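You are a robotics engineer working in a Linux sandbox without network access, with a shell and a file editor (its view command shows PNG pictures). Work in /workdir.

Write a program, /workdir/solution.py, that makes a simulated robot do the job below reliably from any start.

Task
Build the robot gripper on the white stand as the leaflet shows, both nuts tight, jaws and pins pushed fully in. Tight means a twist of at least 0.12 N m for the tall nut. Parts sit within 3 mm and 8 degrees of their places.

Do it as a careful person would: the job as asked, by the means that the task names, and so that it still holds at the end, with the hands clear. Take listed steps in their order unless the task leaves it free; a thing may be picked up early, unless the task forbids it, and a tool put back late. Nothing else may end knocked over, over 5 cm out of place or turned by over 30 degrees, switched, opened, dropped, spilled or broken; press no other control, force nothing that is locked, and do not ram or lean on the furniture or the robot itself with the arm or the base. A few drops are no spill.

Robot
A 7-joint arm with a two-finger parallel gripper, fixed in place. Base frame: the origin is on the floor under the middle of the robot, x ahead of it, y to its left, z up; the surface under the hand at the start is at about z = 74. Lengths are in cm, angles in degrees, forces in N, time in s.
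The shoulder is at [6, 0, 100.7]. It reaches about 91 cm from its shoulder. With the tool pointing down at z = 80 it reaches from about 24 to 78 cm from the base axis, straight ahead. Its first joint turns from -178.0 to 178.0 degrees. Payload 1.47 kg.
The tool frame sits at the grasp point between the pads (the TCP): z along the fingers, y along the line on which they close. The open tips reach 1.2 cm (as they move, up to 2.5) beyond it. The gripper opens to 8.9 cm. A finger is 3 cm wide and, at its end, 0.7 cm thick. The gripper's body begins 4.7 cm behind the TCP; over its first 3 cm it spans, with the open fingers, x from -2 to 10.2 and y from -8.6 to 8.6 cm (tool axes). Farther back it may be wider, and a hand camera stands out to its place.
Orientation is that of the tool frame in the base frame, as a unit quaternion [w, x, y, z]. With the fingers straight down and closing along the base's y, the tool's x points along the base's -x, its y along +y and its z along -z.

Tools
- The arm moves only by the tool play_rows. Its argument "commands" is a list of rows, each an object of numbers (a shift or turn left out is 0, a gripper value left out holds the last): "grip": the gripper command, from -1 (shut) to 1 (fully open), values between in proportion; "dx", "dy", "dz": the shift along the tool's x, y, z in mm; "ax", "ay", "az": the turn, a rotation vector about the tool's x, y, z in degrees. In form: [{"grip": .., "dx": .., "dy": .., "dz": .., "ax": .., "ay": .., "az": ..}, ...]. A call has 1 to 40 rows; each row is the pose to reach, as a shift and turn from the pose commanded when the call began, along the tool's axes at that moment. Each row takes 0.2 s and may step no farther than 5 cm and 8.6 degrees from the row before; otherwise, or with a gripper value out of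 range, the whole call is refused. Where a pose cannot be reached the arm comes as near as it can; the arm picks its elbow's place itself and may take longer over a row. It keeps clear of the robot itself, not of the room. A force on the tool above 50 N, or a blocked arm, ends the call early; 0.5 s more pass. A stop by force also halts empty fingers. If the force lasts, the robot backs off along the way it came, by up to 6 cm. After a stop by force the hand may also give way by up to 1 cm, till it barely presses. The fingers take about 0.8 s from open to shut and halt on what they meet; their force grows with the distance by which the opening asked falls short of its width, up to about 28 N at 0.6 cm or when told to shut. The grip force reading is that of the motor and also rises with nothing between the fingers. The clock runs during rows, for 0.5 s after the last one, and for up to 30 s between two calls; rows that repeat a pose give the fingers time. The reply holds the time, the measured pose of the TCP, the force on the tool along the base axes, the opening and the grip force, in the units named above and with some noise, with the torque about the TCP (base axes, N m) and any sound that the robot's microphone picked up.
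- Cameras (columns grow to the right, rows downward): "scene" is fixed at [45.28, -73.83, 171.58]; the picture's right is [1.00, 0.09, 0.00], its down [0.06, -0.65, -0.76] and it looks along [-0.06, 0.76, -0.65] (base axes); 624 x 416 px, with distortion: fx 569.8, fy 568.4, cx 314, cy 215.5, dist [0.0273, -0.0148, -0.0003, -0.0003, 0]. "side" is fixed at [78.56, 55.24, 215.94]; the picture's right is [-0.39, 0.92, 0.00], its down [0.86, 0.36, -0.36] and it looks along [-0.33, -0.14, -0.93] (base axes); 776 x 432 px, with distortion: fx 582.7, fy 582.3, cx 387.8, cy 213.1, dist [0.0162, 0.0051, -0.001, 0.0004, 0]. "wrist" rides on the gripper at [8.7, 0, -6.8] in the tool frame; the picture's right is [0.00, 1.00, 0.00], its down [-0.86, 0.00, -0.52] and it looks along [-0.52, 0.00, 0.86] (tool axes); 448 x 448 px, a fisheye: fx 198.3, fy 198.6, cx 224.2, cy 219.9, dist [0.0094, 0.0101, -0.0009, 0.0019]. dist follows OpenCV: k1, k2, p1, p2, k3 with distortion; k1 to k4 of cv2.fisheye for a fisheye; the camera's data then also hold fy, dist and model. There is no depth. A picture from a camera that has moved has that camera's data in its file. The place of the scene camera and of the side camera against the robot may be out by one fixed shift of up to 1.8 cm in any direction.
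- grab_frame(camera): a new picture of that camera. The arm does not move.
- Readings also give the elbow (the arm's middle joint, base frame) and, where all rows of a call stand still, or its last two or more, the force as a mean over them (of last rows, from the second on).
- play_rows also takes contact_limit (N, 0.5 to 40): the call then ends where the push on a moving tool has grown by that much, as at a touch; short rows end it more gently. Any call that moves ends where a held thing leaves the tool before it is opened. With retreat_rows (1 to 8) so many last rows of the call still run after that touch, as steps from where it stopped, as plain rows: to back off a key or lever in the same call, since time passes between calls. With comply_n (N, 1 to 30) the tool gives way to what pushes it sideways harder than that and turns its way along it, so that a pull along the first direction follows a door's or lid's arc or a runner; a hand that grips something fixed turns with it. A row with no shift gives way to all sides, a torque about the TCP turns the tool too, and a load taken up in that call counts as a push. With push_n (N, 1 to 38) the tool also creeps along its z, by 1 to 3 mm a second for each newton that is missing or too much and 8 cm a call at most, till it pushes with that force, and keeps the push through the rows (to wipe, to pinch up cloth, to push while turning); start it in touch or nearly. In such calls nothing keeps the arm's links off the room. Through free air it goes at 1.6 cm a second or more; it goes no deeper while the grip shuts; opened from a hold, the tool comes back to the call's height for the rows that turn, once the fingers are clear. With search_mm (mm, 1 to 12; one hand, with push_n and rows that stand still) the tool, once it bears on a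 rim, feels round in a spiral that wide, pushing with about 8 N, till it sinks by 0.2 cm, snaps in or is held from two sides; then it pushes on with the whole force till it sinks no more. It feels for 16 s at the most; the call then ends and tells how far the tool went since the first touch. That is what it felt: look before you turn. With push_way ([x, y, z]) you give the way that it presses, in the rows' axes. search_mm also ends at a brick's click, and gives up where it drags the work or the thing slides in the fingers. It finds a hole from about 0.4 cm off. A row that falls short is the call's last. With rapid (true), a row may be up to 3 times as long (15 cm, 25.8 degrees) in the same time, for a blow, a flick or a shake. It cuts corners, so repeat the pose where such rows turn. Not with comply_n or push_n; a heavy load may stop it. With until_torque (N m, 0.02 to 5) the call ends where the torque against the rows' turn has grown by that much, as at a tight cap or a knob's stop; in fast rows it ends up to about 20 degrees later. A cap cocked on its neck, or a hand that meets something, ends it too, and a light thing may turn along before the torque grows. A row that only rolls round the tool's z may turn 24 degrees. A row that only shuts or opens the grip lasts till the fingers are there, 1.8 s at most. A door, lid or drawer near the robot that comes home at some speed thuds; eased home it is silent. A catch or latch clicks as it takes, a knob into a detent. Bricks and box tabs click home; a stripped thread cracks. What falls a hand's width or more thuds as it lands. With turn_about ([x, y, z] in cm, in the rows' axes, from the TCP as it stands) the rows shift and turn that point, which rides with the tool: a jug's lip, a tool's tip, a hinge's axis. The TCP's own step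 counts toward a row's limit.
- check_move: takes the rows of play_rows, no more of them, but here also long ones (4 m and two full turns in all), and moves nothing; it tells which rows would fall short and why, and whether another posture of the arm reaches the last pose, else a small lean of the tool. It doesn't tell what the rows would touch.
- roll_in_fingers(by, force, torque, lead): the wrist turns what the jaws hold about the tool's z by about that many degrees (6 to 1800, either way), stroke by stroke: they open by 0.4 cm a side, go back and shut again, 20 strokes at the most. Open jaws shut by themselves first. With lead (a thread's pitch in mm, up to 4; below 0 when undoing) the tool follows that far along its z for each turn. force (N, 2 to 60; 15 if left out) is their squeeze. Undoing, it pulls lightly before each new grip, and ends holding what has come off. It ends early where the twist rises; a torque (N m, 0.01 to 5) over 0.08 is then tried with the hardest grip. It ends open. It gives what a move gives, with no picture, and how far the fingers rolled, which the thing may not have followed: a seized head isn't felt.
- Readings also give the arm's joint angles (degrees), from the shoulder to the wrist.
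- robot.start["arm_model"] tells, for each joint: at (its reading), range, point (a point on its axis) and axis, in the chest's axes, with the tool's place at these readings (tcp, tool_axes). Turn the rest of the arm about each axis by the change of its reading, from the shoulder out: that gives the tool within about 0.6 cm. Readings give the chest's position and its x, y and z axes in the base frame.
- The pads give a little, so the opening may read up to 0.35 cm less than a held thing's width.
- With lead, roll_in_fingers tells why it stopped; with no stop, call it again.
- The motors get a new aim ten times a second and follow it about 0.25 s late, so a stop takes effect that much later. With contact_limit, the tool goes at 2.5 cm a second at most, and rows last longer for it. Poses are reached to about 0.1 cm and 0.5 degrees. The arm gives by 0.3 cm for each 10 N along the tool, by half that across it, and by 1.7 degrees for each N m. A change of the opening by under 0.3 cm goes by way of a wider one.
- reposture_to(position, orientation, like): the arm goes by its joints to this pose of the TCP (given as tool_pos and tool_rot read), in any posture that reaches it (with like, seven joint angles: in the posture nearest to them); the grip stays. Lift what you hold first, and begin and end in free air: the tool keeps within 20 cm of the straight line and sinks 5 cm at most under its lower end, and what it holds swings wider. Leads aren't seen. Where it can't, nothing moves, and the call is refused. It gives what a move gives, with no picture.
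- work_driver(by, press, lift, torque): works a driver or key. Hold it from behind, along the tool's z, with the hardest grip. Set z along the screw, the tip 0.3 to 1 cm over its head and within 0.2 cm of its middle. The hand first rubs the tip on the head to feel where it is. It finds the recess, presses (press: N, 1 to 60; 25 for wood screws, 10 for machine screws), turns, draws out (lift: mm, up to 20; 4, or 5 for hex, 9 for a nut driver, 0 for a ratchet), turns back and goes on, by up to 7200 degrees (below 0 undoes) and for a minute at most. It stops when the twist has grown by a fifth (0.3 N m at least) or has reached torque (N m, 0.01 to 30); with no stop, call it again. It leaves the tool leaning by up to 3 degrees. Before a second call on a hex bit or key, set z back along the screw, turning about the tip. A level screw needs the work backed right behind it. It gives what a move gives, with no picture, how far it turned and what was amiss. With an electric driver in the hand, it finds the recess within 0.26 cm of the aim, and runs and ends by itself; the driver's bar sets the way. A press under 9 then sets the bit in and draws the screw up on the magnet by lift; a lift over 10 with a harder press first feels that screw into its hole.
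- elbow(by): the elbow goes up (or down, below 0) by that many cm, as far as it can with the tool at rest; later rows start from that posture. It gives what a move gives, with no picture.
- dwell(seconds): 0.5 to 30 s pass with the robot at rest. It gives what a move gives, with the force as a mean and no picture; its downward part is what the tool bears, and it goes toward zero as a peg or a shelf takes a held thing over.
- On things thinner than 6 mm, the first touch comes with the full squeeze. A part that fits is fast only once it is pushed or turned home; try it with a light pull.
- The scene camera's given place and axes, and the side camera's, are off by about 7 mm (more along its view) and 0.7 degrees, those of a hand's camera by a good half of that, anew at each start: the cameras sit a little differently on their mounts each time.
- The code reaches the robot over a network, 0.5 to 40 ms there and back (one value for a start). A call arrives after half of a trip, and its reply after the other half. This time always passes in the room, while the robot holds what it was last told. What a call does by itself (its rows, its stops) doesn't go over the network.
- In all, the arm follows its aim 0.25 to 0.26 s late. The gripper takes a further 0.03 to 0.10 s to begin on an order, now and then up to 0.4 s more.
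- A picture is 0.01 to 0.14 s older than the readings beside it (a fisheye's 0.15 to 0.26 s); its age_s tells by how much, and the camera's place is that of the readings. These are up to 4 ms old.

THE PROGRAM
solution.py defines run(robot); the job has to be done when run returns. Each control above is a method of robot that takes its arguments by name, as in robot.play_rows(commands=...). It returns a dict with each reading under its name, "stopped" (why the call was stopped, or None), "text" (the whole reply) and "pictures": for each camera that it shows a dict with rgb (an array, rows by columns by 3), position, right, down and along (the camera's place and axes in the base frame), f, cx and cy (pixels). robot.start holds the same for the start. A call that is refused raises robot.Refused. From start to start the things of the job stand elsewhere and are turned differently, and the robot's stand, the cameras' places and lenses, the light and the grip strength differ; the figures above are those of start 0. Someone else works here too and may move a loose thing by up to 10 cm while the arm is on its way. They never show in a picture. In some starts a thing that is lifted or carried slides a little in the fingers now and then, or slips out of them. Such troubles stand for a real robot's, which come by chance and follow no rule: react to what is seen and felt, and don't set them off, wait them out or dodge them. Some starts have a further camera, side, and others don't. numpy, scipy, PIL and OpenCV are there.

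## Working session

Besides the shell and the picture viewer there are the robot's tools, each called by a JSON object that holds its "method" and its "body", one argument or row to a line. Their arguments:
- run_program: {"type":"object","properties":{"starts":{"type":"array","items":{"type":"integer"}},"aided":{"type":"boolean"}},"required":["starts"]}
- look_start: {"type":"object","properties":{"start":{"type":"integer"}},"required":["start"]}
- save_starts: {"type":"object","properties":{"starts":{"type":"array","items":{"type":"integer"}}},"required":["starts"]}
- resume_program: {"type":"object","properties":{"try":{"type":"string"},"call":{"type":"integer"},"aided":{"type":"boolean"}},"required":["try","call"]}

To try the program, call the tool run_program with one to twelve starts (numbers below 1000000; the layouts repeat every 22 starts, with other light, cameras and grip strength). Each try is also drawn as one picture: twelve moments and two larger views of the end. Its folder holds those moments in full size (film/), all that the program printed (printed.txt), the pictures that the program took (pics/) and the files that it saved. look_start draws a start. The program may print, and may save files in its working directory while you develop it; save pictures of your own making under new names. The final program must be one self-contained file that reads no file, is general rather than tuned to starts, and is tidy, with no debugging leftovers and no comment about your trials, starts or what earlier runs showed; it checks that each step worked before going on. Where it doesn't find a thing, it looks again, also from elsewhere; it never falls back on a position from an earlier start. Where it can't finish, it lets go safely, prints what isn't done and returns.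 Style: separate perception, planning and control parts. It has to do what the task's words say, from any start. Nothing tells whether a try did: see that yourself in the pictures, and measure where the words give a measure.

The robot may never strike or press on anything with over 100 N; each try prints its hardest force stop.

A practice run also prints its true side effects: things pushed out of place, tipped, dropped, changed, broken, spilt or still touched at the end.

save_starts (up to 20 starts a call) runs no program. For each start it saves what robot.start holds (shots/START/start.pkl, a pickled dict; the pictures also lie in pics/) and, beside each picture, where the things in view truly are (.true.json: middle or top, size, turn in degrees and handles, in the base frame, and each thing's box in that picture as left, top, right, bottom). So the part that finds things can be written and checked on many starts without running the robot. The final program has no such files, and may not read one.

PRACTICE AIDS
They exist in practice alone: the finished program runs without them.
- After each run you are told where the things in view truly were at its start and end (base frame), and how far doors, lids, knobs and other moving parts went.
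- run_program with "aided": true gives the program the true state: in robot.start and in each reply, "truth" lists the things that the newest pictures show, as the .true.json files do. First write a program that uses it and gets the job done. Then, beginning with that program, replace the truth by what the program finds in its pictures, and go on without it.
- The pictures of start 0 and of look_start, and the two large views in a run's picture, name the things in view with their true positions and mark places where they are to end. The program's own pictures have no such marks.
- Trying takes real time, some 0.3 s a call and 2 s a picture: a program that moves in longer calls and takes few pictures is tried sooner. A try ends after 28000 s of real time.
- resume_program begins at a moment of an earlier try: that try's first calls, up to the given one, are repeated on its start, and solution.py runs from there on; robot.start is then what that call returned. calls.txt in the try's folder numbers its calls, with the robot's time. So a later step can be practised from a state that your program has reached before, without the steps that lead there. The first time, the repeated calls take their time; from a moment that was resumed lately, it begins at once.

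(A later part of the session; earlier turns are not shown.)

```bash
cd /workdir && cat src/43_builder.py && cat src/30_kinematics.py
```

```text
ATTEMPTS = 14
FULLY_IN, CLEARLY_OUT = 0.23, 0.38
SNUG_TWIST, TIGHT_TWIST, MOST_TWIST = 0.10, 0.13, 0.18
NUT_RADIUS = 0.8


class Builder:
    """Carries out the leaflet's steps, and checks each one by touch and by sight."""

    def __init__(self, arm, kinematics, scene):
        self.arm, self.kinematics, self.scene = arm, kinematics, scene
        self.planner = Planner(kinematics, scene)
        self.hand = Hand(arm, kinematics, scene)
        self.eyes = Eyes(self.hand)
        self.tight = {}           # for each fitted nut, whether it has stood the twist

    def attempt(self, title, action, *arguments):
        """Repeats an action till it reports success, and tidies up after each mishap."""
        for _ in range(ATTEMPTS):
            try:
                self.free_hand()
                if action(*arguments):
                    return True
            except (Mishap, ValueError, self.arm.robot.Refused) as mishap:
                print(f"{title}: {mishap}")
                note("MISHAP", str(mishap))
        return False

    def free_hand(self):
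        """Puts down whatever is still in the hand."""
        hand = self.hand
        if hand.held:
            hand.check_hold()
        if hand.held:
            hold = self.planner.put_back(hand.held, self.arm.pose, hand.in_hand, hand.width)
            hand.set_down(hold or hand.origin)

    def take(self, part, hold):
        self.hand.hover(part, hold)
        self.eyes.confirm(part)
        self.hand.grasp(part, hold)

    def shift_aside(self, part, transfer):
        """Brings a part to a spot on the table, if that is still free."""
        spot = apply(transfer.leave.part, part.kind.solid.middle)
        if self.eyes.review(self.eyes.look_at(spot, count=2, distance=22), spot):
            raise Mishap("something on the table has been moved")
        self.take(part, transfer.take)
        self.hand.set_down(transfer.leave)

    def roll_aside(self, part, transfer):
        self.hand.hover(part, transfer.take)
        self.eyes.confirm(part)
        self.hand.roll_clear(part, transfer)

    def clear_stand(self, part):
        """Takes a part away from the stand's side while that is still easy."""
        if part.pose is not None and self.planner.will_be_walled_in(part):
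            self.eyes.locate(part)
            if transfer := self.planner.set_aside(part):
                note("plan", part.kind.name, "walled", transfer.cost, transfer.take.width)
                self.shift_aside(part, transfer)
        return True

    def work_on(self, step):
        """Makes one move toward a step. Returns whether the step is done."""
        scene, part = self.scene, self.planner.part_for(step)
        if step.is_near(part, scene):
            self.eyes.inspect(step, part)
            if not step.screwed and self.accept(step, part):
                return True
        if part.pose is None or not step.has_begun(part, scene):
            self.eyes.locate(part)
        move = self.planner.next_move(step, part)
        if move and move.part is not part:
            self.eyes.locate(move.part)
            move = self.planner.next_move(step, part)
        if not move:
            raise Mishap(f"the hand has no room at the {part.kind.name}")
        note("plan", move.part.kind.name, move.final, move.transfer.cost, move.transfer.take.width, angle_between(move.transfer.take.tool[:3, 2], -Z), angle_between(move.transfer.leave.tool[:3, 2], -Z))
        if not move.final:
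            (self.roll_aside if move.rolled else self.shift_aside)(move.part, move.transfer)
            return False
        self.fit(step, part, move.transfer)
        self.eyes.inspect(step, part)
        if not self.accept(step, part):
            raise Mishap("the part does not sit in its place")
        return True

    def fit(self, step, part, transfer):
        """Takes a part, puts it in its place and lets go."""
        hand, hold = self.hand, transfer.leave
        begun = step.has_begun(part, self.scene)
        self.take(part, transfer.take)
        if not begun:
            hand.carry_to(shift(step.stand_off(self.scene)) @ hand.aim(hold))
            self.eyes.follow_held()
        self.scene.reserved[step.title] = part.kind.solid, step.seat_in(self.scene)
        for spiral in (3, 5):
            if self.insert(step, hand.aim(hold), spiral, 0.15 if begun else 0.35):
                break
            self.eyes.follow_held()
        else:
            raise Mishap("the part does not go in")
        if step.screwed:
            self.screw_down(step, hold)
            self.tight[step.title] = self.tighten(step, hold)
        else:
            hand.release(hold.opening)

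    def insert(self, step, goal, spiral, tolerance):
        """Guides the held part in, feeling for the way in a spiral where it catches, and pushes it
        home. If that fails, draws it back and returns False."""
        arm, way = self.arm, step.way_in(self.scene)

        def remaining():
            return (goal - arm.measured)[:3, 3] @ way

        def on_track():
            beside = np.linalg.norm(np.cross((goal - arm.measured)[:3, 3], way))
            return beside < 0.9 and remaining() > -0.7 - step.drop

        stages = (step.travel + 0.6, 0.5), (step.travel - 0.4, 0.15), (-0.2 if step.push else 0, 0.4)
        for short, pace in stages:
            if short < remaining() and arm.move(shift(-short * way) @ goal, step=pace, contact_limit=5):
                break
        note("in", arm.reading["stopped"] is not None, remaining(), arm.reading["ft_force"])
        before = np.inf
        while tolerance < remaining() < before - 0.25 and on_track():
            before = remaining()
            arm.press(way, 8 if before > 0.6 else max(step.push, 8))
            note("press", remaining(), arm.reading["ft_force"], arm.reading.get("heard"))
            if remaining() > max(tolerance, before - 0.3):
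                arm.press(way, max(step.push, 8), search_mm=spiral)
                note("search", remaining(), arm.reading["ft_force"], arm.reading.get("heard"), (arm.reading["stopped"] or "")[17:50])
        if not on_track() or remaining() > min(0.65 * step.travel, 1.0):
            self.hand.go(shift((remaining() - step.travel - 0.6) * way) @ arm.pose, step=0.5)
            self.hand.go(shift((step.travel + 0.6) * way + step.stand_off(self.scene)) @ arm.pose, step=0.5)
            return False
        if step.push:
            arm.press(way, step.push)
            note("push", remaining(), arm.reading["ft_force"], arm.reading.get("heard"))
        return True

    def screw_down(self, step, hold):
        """Turns the nut down by its head till it is snug, with the fingertips clear of the guide."""
        arm, hand = self.arm, self.hand
        nut, seat = hand.held, step.seat_in(self.scene)
        height = np.clip((arm.measured @ hand.in_hand - seat)[2, 3], 0, step.drop)
        nut.pose, hand.held = shift(height * Z) @ seat, None
        arm.set_gap(hold.opening)
        head = seat[:3, 3] + (1.8 + tip_reach(hold.width)) * Z
        hand.go(shift(head + height * Z - arm.pose[:3, 3]) @ arm.pose)
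        for _ in range(5):
            resists = arm.roll(by=1800, force=28, torque=SNUG_TWIST, lead=1.0)
            note("roll", arm.reading["fingers rolled"], arm.reading["stopped"], arm.measured[:3, 3] - head)
            hand.go(raised(arm.pose, head[2]))
            if resists:
                return
        hand.release(hold.opening)
        raise Mishap("the nut does not come down")

    def tighten(self, step, hold):
        """Tightens a snug nut between the fingers or, if they slip too soon, with their edge.
        Returns whether it has stood the twist that is asked for."""
        foot = step.seat_in(self.scene)[:3, 3]
        head = foot + (1.6 + tip_reach(hold.width)) * Z
        for _ in range(6):
            self.stroke(head, hold.opening, MOST_TWIST)
        stood = sum(self.stroke(head, hold.opening, TIGHT_TWIST) for _ in range(4))
        self.hand.release(hold.opening)
        return stood >= 2 or any(self.thumb(foot + 2.15 * Z, side) for side in (1, -1) * 3)

    def stroke(self, head, opening, twist):
        """Turns a nut on slowly with the hardest grip. Returns whether a twist was reached."""
        arm = self.arm
        stroke = turn(45 * Z)
        begin = shift(head - arm.pose[:3, 3]) @ arm.pose
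        self.hand.go(begin @ inverse(stroke) if arm.joints[6] > 0 else begin)
        arm.set_gap(0)
        reached = arm.follow(line(arm.pose, arm.pose @ stroke, 1.0, 3.0), until_torque=twist)
        note("stroke", twist, reached, (arm.reading["stopped"] or "")[:18], np.array(arm.reading["torque"]) @ arm.pose[:3, 2], arm.reading["ft_force"], arm.reading["grip_force"], arm.gap)
        arm.set_gap(opening)
        return reached

    def thumb(self, head, side):
        """Rolls a nut on from one side with the edge of the shut fingers, as a thumb would. Returns
        whether the drag on its rim has come up to the twist that is asked for."""
        arm = self.arm
        way = side * unit(np.cross(Z, head - self.kinematics.shoulder))
        onward = np.cross(Z, way)
        touch = pushing_pose(self.kinematics, head - NUT_RADIUS * way - 0.5 * onward, way)
        self.hand.fly_to(shift(-0.6 * way) @ touch, gap=0)
        arm.move(shift(0.3 * way) @ touch, step=0.15, contact_limit=3)
        twist = 0
        for rows, stride in [(12, 0)] + [(5, 0.2)] * 10:
            gone = (arm.measured - touch)[:3, 3]
            if twist >= TIGHT_TWIST or gone @ onward > 0.8 or gone @ way > 0.5:
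                break
            arm.press(way, 36, rows, stride * onward)
            twist = -onward @ arm.reading["ft_force"] * NUT_RADIUS / 100
            note("thumb", side, 100 * twist, -way @ arm.reading["ft_force"], arm.reading["ft_force"][2], np.array([way, onward, Z]) @ (arm.measured - touch)[:3, 3], arm.reading["stopped"], arm.reading.get("heard"))
        self.hand.go(shift(-3.5 * way) @ arm.pose, step=0.4)
        return twist >= TIGHT_TWIST

    def accept(self, step, part):
        """Counts a step as done if its part has been seen in its place."""
        if part.pose is None or not step.is_seated(part, self.scene):
            return False
        part.pose = step.squared(part.pose, self.scene)
        self.scene.fitted[step.title] = part
        return True

    def stands_out(self, step, allowed=CLEARLY_OUT):
        """Whether a fitted jaw or pin is not fully in."""
        part = self.scene.fitted.get(step.title)
        return bool(step.tail and part and step.misfit(part, self.scene)[0] > allowed)

    def push_home(self, step):
        """Pushes a fitted jaw or pin with the shut fingers. Returns whether it is felt, or else
        seen, to be at its stop."""
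        arm, scene, part = self.arm, self.scene, self.scene.fitted[step.title]
        way = step.way_in(scene)
        touch = pushing_pose(self.kinematics, apply(step.seat_in(scene), step.tail), way)
        short = step.misfit(part, scene)[0]
        self.hand.fly_to(shift(-(max(short, 0) + 1.0) * way) @ touch, gap=0)
        arm.move(shift(0.5 * way) @ touch, step=0.15, contact_limit=4)
        arm.press(way, 12)
        depth = (arm.measured - touch)[:3, 3] @ way
        note("home", step.title, depth, arm.reading["ft_force"])
        self.hand.go(shift(-1.0 * way) @ arm.pose, step=0.5)
        if 0.03 < depth < 0.5:
            step.slide(scene, short)
        else:
            self.eyes.follow_fitted(self.eyes.look_at(part.middle, slant=step.slant))
        return not self.stands_out(step, FULLY_IN)

    def undone(self):
        return [step for step in STEPS if step.title not in self.scene.fitted or self.stands_out(step)]

    def build(self):
        """Goes through the steps in their order, and stops at one that cannot be done."""
        note("STEP", -1, "surveyed")
        for part in self.scene.loose():
            self.attempt("clearing the stand", self.clear_stand, part)
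        for _ in range(2 * len(STEPS)):
            step = self.undone()[0]
            note("STEP", STEPS.index(step), step.title)
            if not self.attempt(step.title, self.push_home if self.stands_out(step) else self.work_on, step):
                return
            if not self.undone():
                note("STEP", 17, "home")
                for step in reversed(STEPS):
                    if step.tail:
                        self.attempt(step.title, self.push_home, step)
                self.attempt("last look", self.eyes.audit)
            if not self.undone():
                return

    def stand_clear(self):
        self.hand.fly_to(waiting_pose(self.scene.stand), OPEN_GAP)
        return True


def run(robot):
    stand, _ = find_stand_roughly([View(picture) for picture in robot.start["pictures"].values()])
    scene = Scene(stand, stand @ shift(0, 18, TABLE_IN_STAND))
    builder = Builder(Arm(robot), Kinematics(robot.start), scene)
    note("BUILDER", builder=builder)
    try:
        if builder.attempt("survey", builder.eyes.survey):
            builder.build()
    finally:
        builder.attempt("standing clear", builder.stand_clear)
        undone = [step.title for step in builder.undone()]
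        undone += [f"tightening the {title}" for title, tight in builder.tight.items() if not tight]
        print("Not done: " + ", ".join(undone) if undone else "The gripper is built.")
# ======================================================================================
# Planning
# ======================================================================================

POST = np.array([-10.8, 16.0])      # where a post rises from the robot's base plate


class Kinematics:
    """The arm's geometry, and its posture with the elbow on top for any pose of the tool."""

    def __init__(self, start):
        model, chest = start["arm_model"], np.array(start["chest position"])
        self.first_joints, self.limits = np.array(model["at"]), np.array(model["range"])
        self.points, self.axes = model["point"] + chest, unit(model["axis"])
        self.first_tool = frame(*unit(model["tool_axes"])[1:], model["tcp"] + chest)
        self.shoulder = self.points[1]
        upright = [link[0] for link in self._links(np.zeros((1, 7)))]
        elbow, wrist = (apply(upright[i], self.points[i]) for i in (3, 5))
        tool = upright[-1] @ self.first_tool
        self.upper_arm, self.forearm = (complex(z, x) for x, _, z in (elbow - self.shoulder,
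                                                                      wrist - elbow))
        self.hand, self.hinge_in_tool = tool[:3, 3] - wrist, tool[1, :3]

    def _links(self, joints):
        link = np.eye(4)
        for point, axis, angles in zip(self.points, self.axes, (joints - self.first_joints).T):
            link = link @ turn_about(point, angles[:, None] * axis)
            yield link

    def tool_poses(self, joints):
        return list(self._links(joints))[-1] @ self.first_tool

    def bearing(self, points):
        """The angle about the vertical at which points lie from the shoulder."""
        x, y, _ = (points - self.shoulder).T
        return np.degrees(np.arctan2(y, x))

    def postures(self, poses):
        """The joint angles for each pose, and how awkward they are (infinite if out of reach)."""
        def angle_about(axis, a, b):
            return np.arctan2(dot(np.cross(a, b), axis), dot(a, b))

        z = poses[..., :3, 2]
        flange = poses[..., :3, 3] - self.hand[2] * z - self.shoulder
        hinge = unit(np.cross(Z, flange))
        upper, lower = self.upper_arm, self.forearm
        for _ in range(6):
            wrist = flange - self.hand[0] * unit(np.cross(hinge, z))
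            out = unit(wrist * (1, 1, 0))
            side = np.cross(Z, out)
            target = wrist[..., 2] + 1j * dot(wrist, out)
            stretch = (abs(target) ** 2 - abs(upper) ** 2 - abs(lower) ** 2) / abs(2 * upper * lower)
            bend = np.arccos(np.clip(stretch, -1, 1)) + np.angle(upper / lower)
            lean = np.angle(target / (upper + lower * np.exp(1j * bend)))
            along = np.cos(lean + bend)[..., None] * Z + np.sin(lean + bend)[..., None] * out
            wanted = unit(np.cross(along, z))
            miss = wanted * np.sign(dot(wanted, side))[..., None] - hinge
            hinge = unit(hinge + 0.8 * miss)
        joints = np.degrees([np.arctan2(out[..., 1], out[..., 0]), lean, 0 * lean, bend,
                             angle_about(along, side, hinge), angle_about(hinge, along, z),
                             angle_about(z, hinge, poses[..., :3, :3] @ self.hinge_in_tool)])
        from_post = np.linalg.norm((self.shoulder + (wrist, flange))[..., :2] - POST, axis=-1).min(0)
        strain = (3 * np.maximum(stretch, 0) ** 10 + 0.5 * (joints[6] / 170) ** 4
                  + (joints[4] / 80) ** 4 + (np.maximum(25 - abs(joints[5]), 0) / 15) ** 2
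                  + 1.5 * (joints[5] < 0) + (np.maximum(joints[3] - 168, 0) / 6) ** 2
                  + (np.maximum(16 - from_post, 0) / 3) ** 2)
        joints = np.moveaxis(joints, 0, -1)
        reached = (np.all((joints > self.limits[:, 0] + 4) & (joints < self.limits[:, 1] - 4), -1)
                   & (stretch < 0.98) & (dot(miss, miss) < 0.002))
        return joints, np.where(reached, strain, np.inf)


def box_distance(points, low, high):
    """The signed distance of points from a box."""
    outside = np.maximum(low - points, points - high)
    return np.linalg.norm(np.maximum(outside, 0), axis=-1) + np.minimum(outside.max(-1), 0)


@cache
def hand_points(gap, spacing):
    """Points all through the hand."""
    half = np.vstack([box_points(box, spacing) for box in hand_boxes(gap)])
    return np.unique(np.vstack([half, half * (1, -1, 1)]), axis=0)


FLIGHT_HEIGHT = TABLE_Z + 7.5
FLIGHT_MARGIN = 1.6
CARRY_MARGIN = 1.8
AMPLE_ROOM = 0.4
PALM_Z = -4.6
BODY_MARGINS = np.float32([0, 0, 0, 0.15, 0.2, 0.3, 0.3, 0.6, 0.6, 0.6, 1.0])[:, None]


class Obstacles:
    """How far the hand keeps from the known things, leaving some parts out of account."""

    def __init__(self, scene, *without):
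        self.scene, self.without = scene, without
        self.things = [thing for thing in scene.things(*without) if thing[0] not in MATS]
        self.things += scene.reserved.values()

    @cached_property
    def skyline(self):
        return self.scene.skyline(*self.without)

    @cached_property
    def _cubes(self):
        """Points on the things, the middles of the 1 cm cubes that hold them, and each point's cube."""
        cloud = self.scene.cloud(*self.without)
        cells = np.round(cloud)
        _, first, cubes = np.unique(cells @ (1e6, 1e3, 1), return_index=True, return_inverse=True)
        return cloud, cells[first], cubes

    def in_free_air(self, tools, points):
        """For each pose of the tool, whether these points of its frame are well clear of all."""
        points = apply(tools, points)
        free = points[..., 2].min(-1) > FLIGHT_HEIGHT
        for solid, pose in self.things:
            if apply(pose, solid.middle)[2] + solid.reach + FLIGHT_MARGIN > FLIGHT_HEIGHT:
                local = apply(inverse(pose), points[free])
                distances = (solid.distance(local) - 1.5 if solid is LEAFLET
                             else box_distance(local, solid.low, solid.high))
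                free[free] = distances.min(-1) > FLIGHT_MARGIN
        return free

    def clearance(self, tool, gap, sweep=0.0):
        """The hand's distance from the nearest thing, up to AMPLE_ROOM, as it moves back along
        its fingers by a sweep. The table counts for the hand's body only."""
        low, high = np.moveaxis(hand_boxes(gap)[:, :, None], 1, 0)
        low[..., 2] -= sweep
        to_tool = inverse(tool).astype(np.float32)

        def distances(points):
            local = apply(to_tool, points)
            local[:, 1] = np.abs(local[:, 1])
            return (box_distance(local, low, high) - BODY_MARGINS).min(0)

        cloud, middles, cubes = self._cubes
        near = np.linalg.norm(middles - apply(tool, -6 * Z), axis=1) < 14
        near[near] = distances(middles[near]) < AMPLE_ROOM + 0.87
        body = hand_points(OPEN_GAP, 3.0)
        body = apply(tool, body[body[:, 2] < PALM_Z])
        return min(distances(cloud[near[cubes]]).min(initial=AMPLE_ROOM),
                   body[:, 2].min() - TABLE_Z - 1.3,
                   self.leaflet_room(tool, hand_points(round(gap, 1), 3.0)))

    def leaflet_room(self, tools, points):
        """By how much these points of the tool's frame keep more than a safe distance from the
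        leaflet, for one or more poses."""
        distances = LEAFLET.blocks[0].distance(apply(inverse(self.scene.leaflet) @ tools, points))
        return (distances - np.where(points[:, 2] < PALM_Z, 1.8, 0.4)).min(-1)


def raised(pose, height):
    """The pose, lifted to a height if it lies below that."""
    return shift(0, 0, max(0, height - pose[2, 3])) @ pose


def joint_path_is_free(kinematics, obstacles, begin, end, points):
    count = 2 + int(np.abs((end - begin) * (1, 1, 1, 1, 0.5, 0.5, 0.2)).max() / 2)
    return obstacles.in_free_air(kinematics.tool_poses(np.linspace(begin, end, count)), points).all()


def joint_stops(kinematics, begin, end, stride):
    """Postures that split a swing of the joints into pieces in which the tool strays little and
    goes no farther than a stride."""
    places = kinematics.tool_poses(np.linspace(begin, end, 15))[:, :3, 3]
    strays = np.linalg.norm(places - np.linspace(places[0], places[-1], 15), axis=1)
    if (strays.max() < 15 and places[:, 2].min() > places[[0, -1], 2].min() - 3
            and np.linalg.norm(np.diff(places, axis=0), axis=1).sum() < stride):
        return [end]
    middle = (begin + end) / 2
    return joint_stops(kinematics, begin, middle, stride) + joint_stops(kinematics, middle, end, stride)


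def flight_height(kinematics, obstacles, begin, end, points):
    """The least height at which the joints can swing the tool from over one pose to over
    another, or None."""
    for height in min(begin[2, 3], end[2, 3]) + np.arange(0, 30, 1.5):
        joints, strain = kinematics.postures(np.array([raised(begin, height), raised(end, height)]))
        if np.isfinite(strain[1]) and joint_path_is_free(kinematics, obstacles, *joints, points):
            return height
    return None


def carrying_path(kinematics, scene, begin, end, points):
    """Poses from over one pose to over another that keep these points of the tool's frame just
    above the things, on a way where a fall would do the least harm; or None."""
    joints = kinematics.postures(np.array([begin, end]))[0]
    way = (end - begin)[:3, 3]
    count = 3 + int(max(np.linalg.norm(way) / 1.7, np.linalg.norm(np.diff(joints, axis=0)) / 6))
    shares = np.linspace(0, 1, count)
    swung = kinematics.tool_poses(np.linspace(*joints, count))
    swung[[0, -1]] = begin, end
    canopy = scene.canopy(CARRY_MARGIN - 0.3)
    floor = FLIGHT_HEIGHT if sum(part.pose is None for part in scene.parts) > 1 else TABLE_Z
    slope = 1.7 * np.maximum(np.abs(np.arange(count) - np.arange(count)[:, None]) - 1, 0)
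    best, least = None, np.inf
    for bow in (0, 0.12, -0.12, 0.25, -0.25, 0.4, -0.4):
        places = begin[:3, 3] + np.outer(shares, way) + np.outer(bow * np.sin(np.pi * shares), np.cross(Z, way))
        yaws = kinematics.bearing(places) - kinematics.bearing(swung[:, :3, 3])
        poses = shift(places) @ turn(np.outer(yaws, Z)) @ shift(-swung[:, :3, 3]) @ swung
        swept = apply(poses, points)
        lacking = (np.maximum(canopy(swept) + CARRY_MARGIN, floor) - swept[..., 2]).max(1)
        lacking[[0, -1]] = np.maximum(lacking[[0, -1]], 0)
        poses[:, 2, 3] = (places[:, 2] + lacking - slope).max(1)
        postures, strain = kinematics.postures(poses)
        falls = apply(poses, points)[..., 2].min(1) - TABLE_Z
        inland = apply(inverse(scene.stand), places)[:, 1] - TABLE_RIM[:, 1].min()
        hazards = 3 + falls + 2 * strain + 300 * np.exp(-inland / (1 + 0.5 * falls))
        cost = hazards[1:] @ (0.3 + separation(poses[:-1], poses[1:])[0])
        if cost < least and np.abs(np.diff(postures, axis=0)).max() < 25:
            best, least = poses, cost
    return best


DOWN = turn(180 * Y)


def waiting_pose(stand):
    """A pose high over the stand, clear of everything."""
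    return stand @ shift(0, -4, 25) @ turn(-90 * Z) @ DOWN


def survey_poses(kinematics, stand):
    """Poses in two rows high over the table, from which the hand's camera sees all of it."""
    columns = np.linspace(-38, 38, 5)
    poses = [stand @ shift(x, y, 20) @ turn(yaw * Z) @ DOWN
             for xs, y, yaw in ((columns, -5, 90), (columns[::-1], 6, -90)) for x in xs]
    for pose in poses:
        out = (pose[:3, 3] - kinematics.shoulder) * (1, 1, 0)
        pose = shift(unit(out) * np.clip(np.linalg.norm(out), 30, 66) - out) @ pose
        choices = pose @ turn(np.array([0, 25, -25])[:, None] * Z)
        yield choices[(kinematics.postures(choices)[1] + (0, 0.2, 0.2)).argmin()]


def viewpoints(kinematics, obstacles, target, slant=30, count=3, distance=16.5):
    """Poses of the tool from which its camera looks at a point from several sides, as nearly
    as may be at this distance and at this angle from the vertical. The sides differ each time."""
    outward = unit(np.cross(target - kinematics.shoulder, Z))
    yaw, lean, farther = lattice(np.arange(0, 360, 15), (0, 12, 24, 34), (0, 1.5, 3, 6, 10, 14)
                                 ).reshape(-1, 3, 1).transpose(1, 0, 2)
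    sight = apply(CAMERA_IN_TOOL, (distance + farther) * Z)
    poses = (shift(target) @ turn(lean * outward) @ turn(yaw * Z) @ DOWN @ turn((30 - slant) * Y)
             @ shift(-sight))
    joints, strain = kinematics.postures(poses)
    costs = strain + 0.02 * lean[:, 0] + 0.12 * farther[:, 0] + CHANCE.uniform(0, 0.05, len(poses))
    within = np.isfinite(costs)
    costs[within] += np.where(obstacles.in_free_air(shift(0, 0, -0.4) @ poses[within],
                                                    hand_points(OPEN_GAP, 4.0)), 0, np.inf)
    eyes = apply(poses, CAMERA_IN_TOOL[None, :3, 3])[:, 0] - target
    wanted = 1.7 * max(slant, 15) * np.sin(np.pi / max(count, 2))
    chosen = []
    while len(chosen) < count and np.isfinite(costs.min()):
        chosen.append(costs.argmin())
        costs += 6 * np.maximum(1 - angle_between(eyes, eyes[chosen[-1]]) / wanted, 0)
    return poses[sorted(chosen, key=lambda index: joints[index, 6])]
```

```bash
cd /workdir && head -5 runs/038_start4017/calls.txt && grep -n -i -E "left|stopp|roll" runs/038_start4017/calls.txt | head -30; ls runs/038_start4017/pics | wc -l; ls runs/038_start4017/pics | tail -200 | grep png | tr '\n' ' '
```

```text
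1 2.9 s reposture_to
2 3.9 s dwell
3 3.9 s grab_frame
4 6.1 s reposture_to
5 7.2 s dwell
483:483 740.3 s roll_in_fingers
485:485 799.9 s roll_in_fingers
487:487 834.2 s roll_in_fingers
494
648_wrist.png 652_wrist.png 658_wrist.png 662_wrist.png 667_wrist.png 672_wrist.png 675_wrist.png 678_wrist.png 681_wrist.png 684_wrist.png 687_wrist.png 696_wrist.png 702_wrist.png 706_wrist.png 709_wrist.png 712_wrist.png 715_wrist.png 718_wrist.png 721_wrist.png 724_wrist.png 728_wrist.png 733_wrist.png 736_wrist.png 739_wrist.png 743_wrist.png 746_wrist.png 749_wrist.png 752_wrist.png 755_wrist.png 758_wrist.png 761_wrist.png 767_wrist.png 773_wrist.png 776_wrist.png 780_wrist.png 783_wrist.png 786_wrist.png 789_wrist.png 792_wrist.png 795_wrist.png 798_wrist.png 803_wrist.png 806_wrist.png 809_wrist.png 812_wrist.png 816_wrist.png 819_wrist.png 822_wrist.png 825_wrist.png 828_wrist.png 831_wrist.png 836_wrist.png 839_wrist.png 842_wrist.png 845_wrist.png 848_wrist.png 851_wrist.png 855_wrist.png 858_wrist.png 861_wrist.png 864_wrist.png 870_wrist.png 873_wrist.png 876_wrist.png 879_wrist.png 882_wrist.png 885_wrist.png 888_wrist.png 891_wrist.png 894_wrist.png 898_wrist.png 901_wrist.png 905_wrist.png 908_wrist.png 911_wrist.png 914_wrist.png 917_wrist.png 920_wrist.png 923_wrist.png 926_wrist.png 929_wrist.png 932_wrist.png 937_wrist.png 940_wrist.png 943_wrist.png 946_wrist.png 949_wrist.png 952_wrist.png 955_wrist.png 958_wrist.png 961_wrist.png 965_wrist.png 971_wrist.png 979_wrist.png 982_wrist.png 985_wrist.png 988_wrist.png 991_wrist.png 994_wrist.png 997_wrist.png 
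```

View /workdir/runs/038_start4017/film.png

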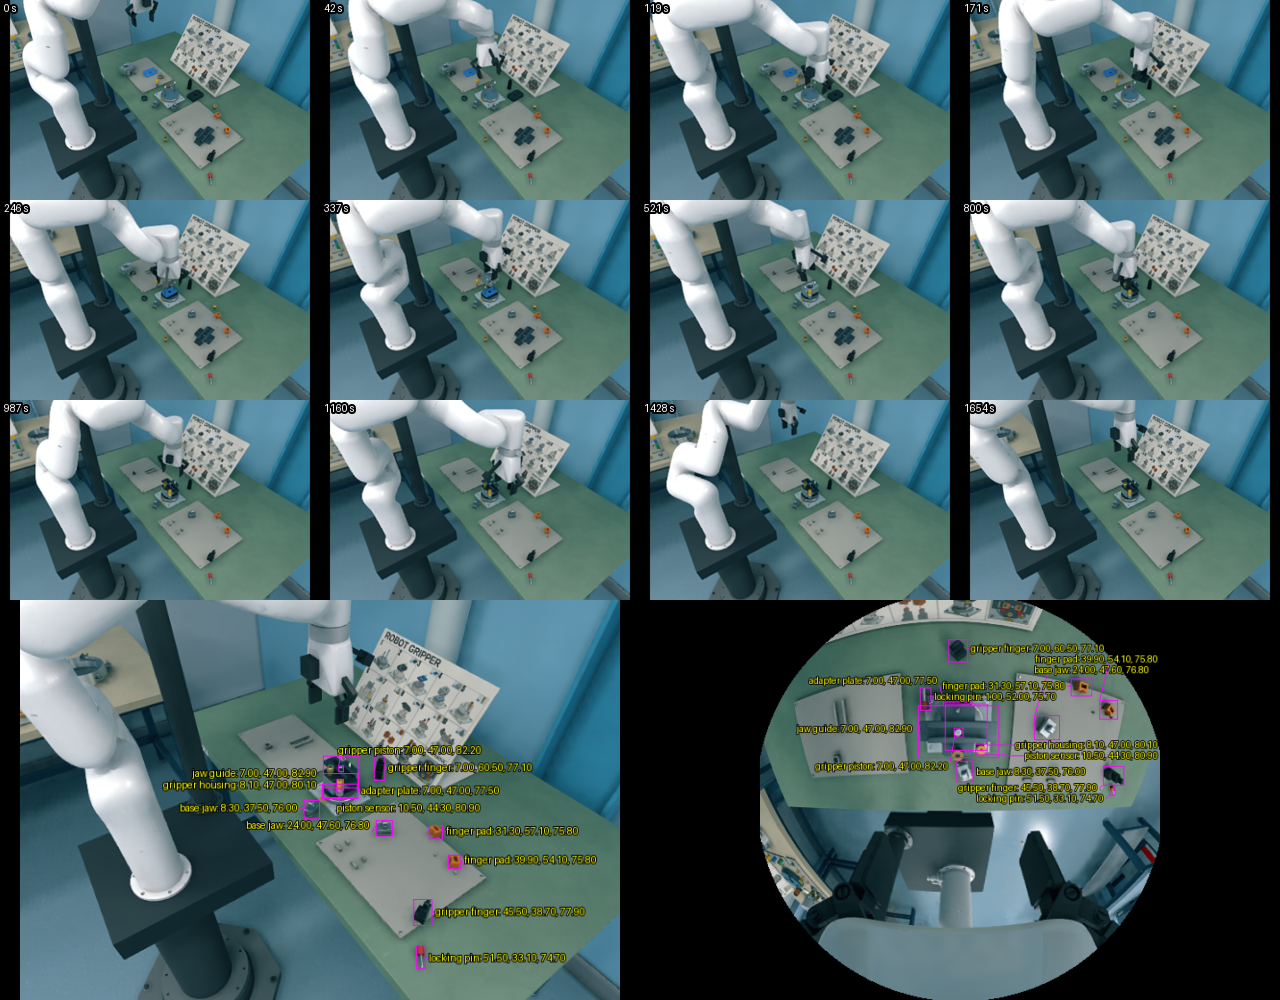

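```bash
cd /workdir && sed -n 370,600p runs/038_start4017/calls.txt | awk '{printf "%s:%s:%s  ", $1,$2,substr($4,1,6)} END{print ""}'; ls runs/038_start4017/film; ls runs/038_start4017/pics | grep png | sort -n | sed -n 60,150p | tr '\n' ' '
```

```text
370:521.4:play_r  371:522.4:dwell  372:522.4:grab_f  373:525.5:repost  374:526.5:dwell  375:526.6:grab_f  376:529.1:repost  377:530.1:dwell  378:530.1:grab_f  379:531.9:repost  380:532.7:play_r  381:533.7:dwell  382:533.7:grab_f  383:536.6:repost  384:537.6:dwell  385:537.6:grab_f  386:540.5:repost  387:541.5:dwell  388:541.5:grab_f  389:543.0:play_r  390:545.6:repost  391:547.0:play_r  392:547.7:play_r  393:548.7:dwell  394:548.8:grab_f  395:551.0:play_r  396:551.9:play_r  397:556.7:play_r  398:557.6:play_r  399:558.6:dwell  400:558.7:grab_f  401:561.2:play_r  402:563.1:play_r  403:564.8:play_r  404:566.4:play_r  405:567.3:play_r  406:568.4:play_r  407:572.2:repost  408:573.5:play_r  409:574.5:dwell  410:574.6:grab_f  411:577.4:repost  412:578.4:dwell  413:578.5:grab_f  414:581.5:repost  415:582.5:dwell  416:582.6:grab_f  417:585.2:repost  418:586.2:dwell  419:586.3:grab_f  420:589.8:repost  421:590.9:dwell  422:590.9:grab_f  423:593.7:repost  424:594.8:dwell  425:594.8:grab_f  426:597.0:play_r  427:599.9:repost  428:601.2:play_r  429:602.1:play_r  430:603.2:dwell  431:603.2:grab_f  432:605.2:play_r  433:606.3:play_r  434:611.9:play_r  435:615.1:play_r  436:615.9:play_r  437:616.9:dwell  438:617.0:grab_f  439:620.4:play_r  440:622.4:play_r  441:624.2:play_r  442:625.7:play_r  443:627.1:play_r  444:628.2:play_r  445:629.8:repost  446:631.2:play_r  447:632.2:dwell  448:632.2:grab_f  449:634.7:repost  450:635.7:dwell  451:635.7:grab_f  452:638.4:repost  453:639.4:dwell  454:639.5:grab_f  455:641.9:repost  456:642.9:dwell  457:643.0:grab_f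  458:645.8:repost  459:646.8:dwell  460:646.8:grab_f  461:649.6:repost  462:650.7:dwell  463:650.7:grab_f  464:652.2:play_r  465:655.0:repost  466:656.5:play_r  467:657.5:play_r  468:658.5:dwell  469:658.6:grab_f  470:660.5:play_r  471:661.7:play_r  472:667.1:play_r  473:668.0:play_r  474:668.8:play_r  475:669.8:dwell  476:669.8:grab_f  477:672.5:play_r  478:674.4:play_r  479:675.5:play_r  480:677.1:play_r  481:678.5:play_r  482:679.2:play_r  483:740.3:roll_i  484:741.0:play_r  485:799.9:roll_i  486:800.6:play_r  487:834.2:roll_i  488:834.9:play_r  489:835.7:play_r  490:836.8:play_r  491:842.4:play_r  492:843.3:play_r  493:845.3:play_r  494:846.4:play_r  495:851.5:play_r  496:852.5:play_r  497:854.4:play_r  498:855.6:play_r  499:861.1:play_r  500:862.1:play_r  501:864.0:play_r  502:865.2:play_r  503:870.3:play_r  504:871.3:play_r  505:873.2:play_r  506:874.4:play_r  507:879.5:play_r  508:880.5:play_r  509:882.4:play_r  510:883.5:play_r  511:889.5:play_r  512:891.1:play_r  513:893.1:play_r  514:894.2:play_r  515:895.2:play_r  516:896.3:play_r  517:897.1:play_r  518:898.0:play_r  519:903.2:play_r  520:904.1:play_r  521:906.0:play_r  522:907.2:play_r  523:908.1:play_r  524:909.2:play_r  525:910.0:play_r  526:911.1:play_r  527:912.1:play_r  528:913.0:play_r  529:914.2:play_r  530:917.4:repost  531:918.8:play_r  532:919.8:dwell  533:919.8:grab_f  534:922.6:repost  535:923.7:dwell  536:923.7:grab_f  537:926.1:repost  538:927.2:dwell  539:927.2:grab_f  540:929.4:repost  541:930.4:dwell  542:930.4:grab_f  543:933.2:repost  544:934.2:dwell  545:934.3:grab_f  546:937.1:repost  547:938.1:dwell  548:938.2:grab_f  549:939.4:play_r  550:942.6:repost  551:943.9:play_r  552:944.9:play_r  553:945.9:dwell  554:945.9:grab_f  555:948.1:play_r  556:949.3:play_r  557:952.4:play_r  558:953.9:dwell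  559:955.0:play_r  560:958.5:repost  561:960.1:play_r  562:961.1:dwell  563:961.2:grab_f  564:963.4:repost  565:964.5:dwell  566:964.5:grab_f  567:967.8:repost  568:968.8:dwell  569:968.8:grab_f  570:971.1:repost  571:972.1:dwell  572:972.1:grab_f  573:976.9:repost  574:978.4:play_r  575:979.5:dwell  576:979.5:grab_f  577:980.7:play_r  578:984.6:repost  579:985.6:play_r  580:986.6:dwell  581:986.6:grab_f  582:987.4:play_r  583:989.9:repost  584:990.9:dwell  585:990.9:grab_f  586:994.7:play_r  587:996.5:repost  588:997.5:play_r  589:998.5:dwell  590:998.6:grab_f  591:999.6:play_r  592:1003.0:repost  593:1003.9:play_r  594:1004.9:dwell  595:1005.0:grab_f  596:1007.2:repost  597:1008.2:dwell  598:1008.2:grab_f  599:1011.7:repost  600:1012.7:dwell  
00_0s.png
01_42s.png
02_119s.png
03_171s.png
04_246s.png
05_337s.png
06_521s.png
07_800s.png
08_987s.png
09_1160s.png
10_1428s.png
11_1654s.png
313_wrist.png 316_wrist.png 322_wrist.png 328_wrist.png 334_wrist.png 347_wrist.png 350_wrist.png 353_wrist.png 358_wrist.png 363_wrist.png 368_wrist.png 375_wrist.png 381_wrist.png 386_wrist.png 391_wrist.png 395_wrist.png 398_wrist.png 401_wrist.png 404_wrist.png 407_wrist.png 410_wrist.png 413_wrist.png 420_wrist.png 427_wrist.png 439_wrist.png 442_wrist.png 445_wrist.png 449_wrist.png 452_wrist.png 455_wrist.png 462_wrist.png 468_wrist.png 478_wrist.png 482_wrist.png 485_wrist.png 488_wrist.png 491_wrist.png 494_wrist.png 500_wrist.png 508_wrist.png 518_wrist.png 521_wrist.png 524_wrist.png 527_wrist.png 531_wrist.png 534_wrist.png 540_wrist.png 547_wrist.png 608_wrist.png 611_wrist.png 614_wrist.png 617_wrist.png 620_wrist.png 624_wrist.png 630_wrist.png 639_wrist.png 642_wrist.png 645_wrist.png 648_wrist.png 652_wrist.png 658_wrist.png 662_wrist.png 667_wrist.png 672_wrist.png 675_wrist.png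 678_wrist.png 681_wrist.png 684_wrist.png 687_wrist.png 696_wrist.png 702_wrist.png 706_wrist.png 709_wrist.png 712_wrist.png 715_wrist.png 718_wrist.png 721_wrist.png 724_wrist.png 728_wrist.png 733_wrist.png 736_wrist.png 739_wrist.png 743_wrist.png 746_wrist.png 749_wrist.png 752_wrist.png 755_wrist.png 758_wrist.png 761_wrist.png 767_wrist.png 773_wrist.png 
```

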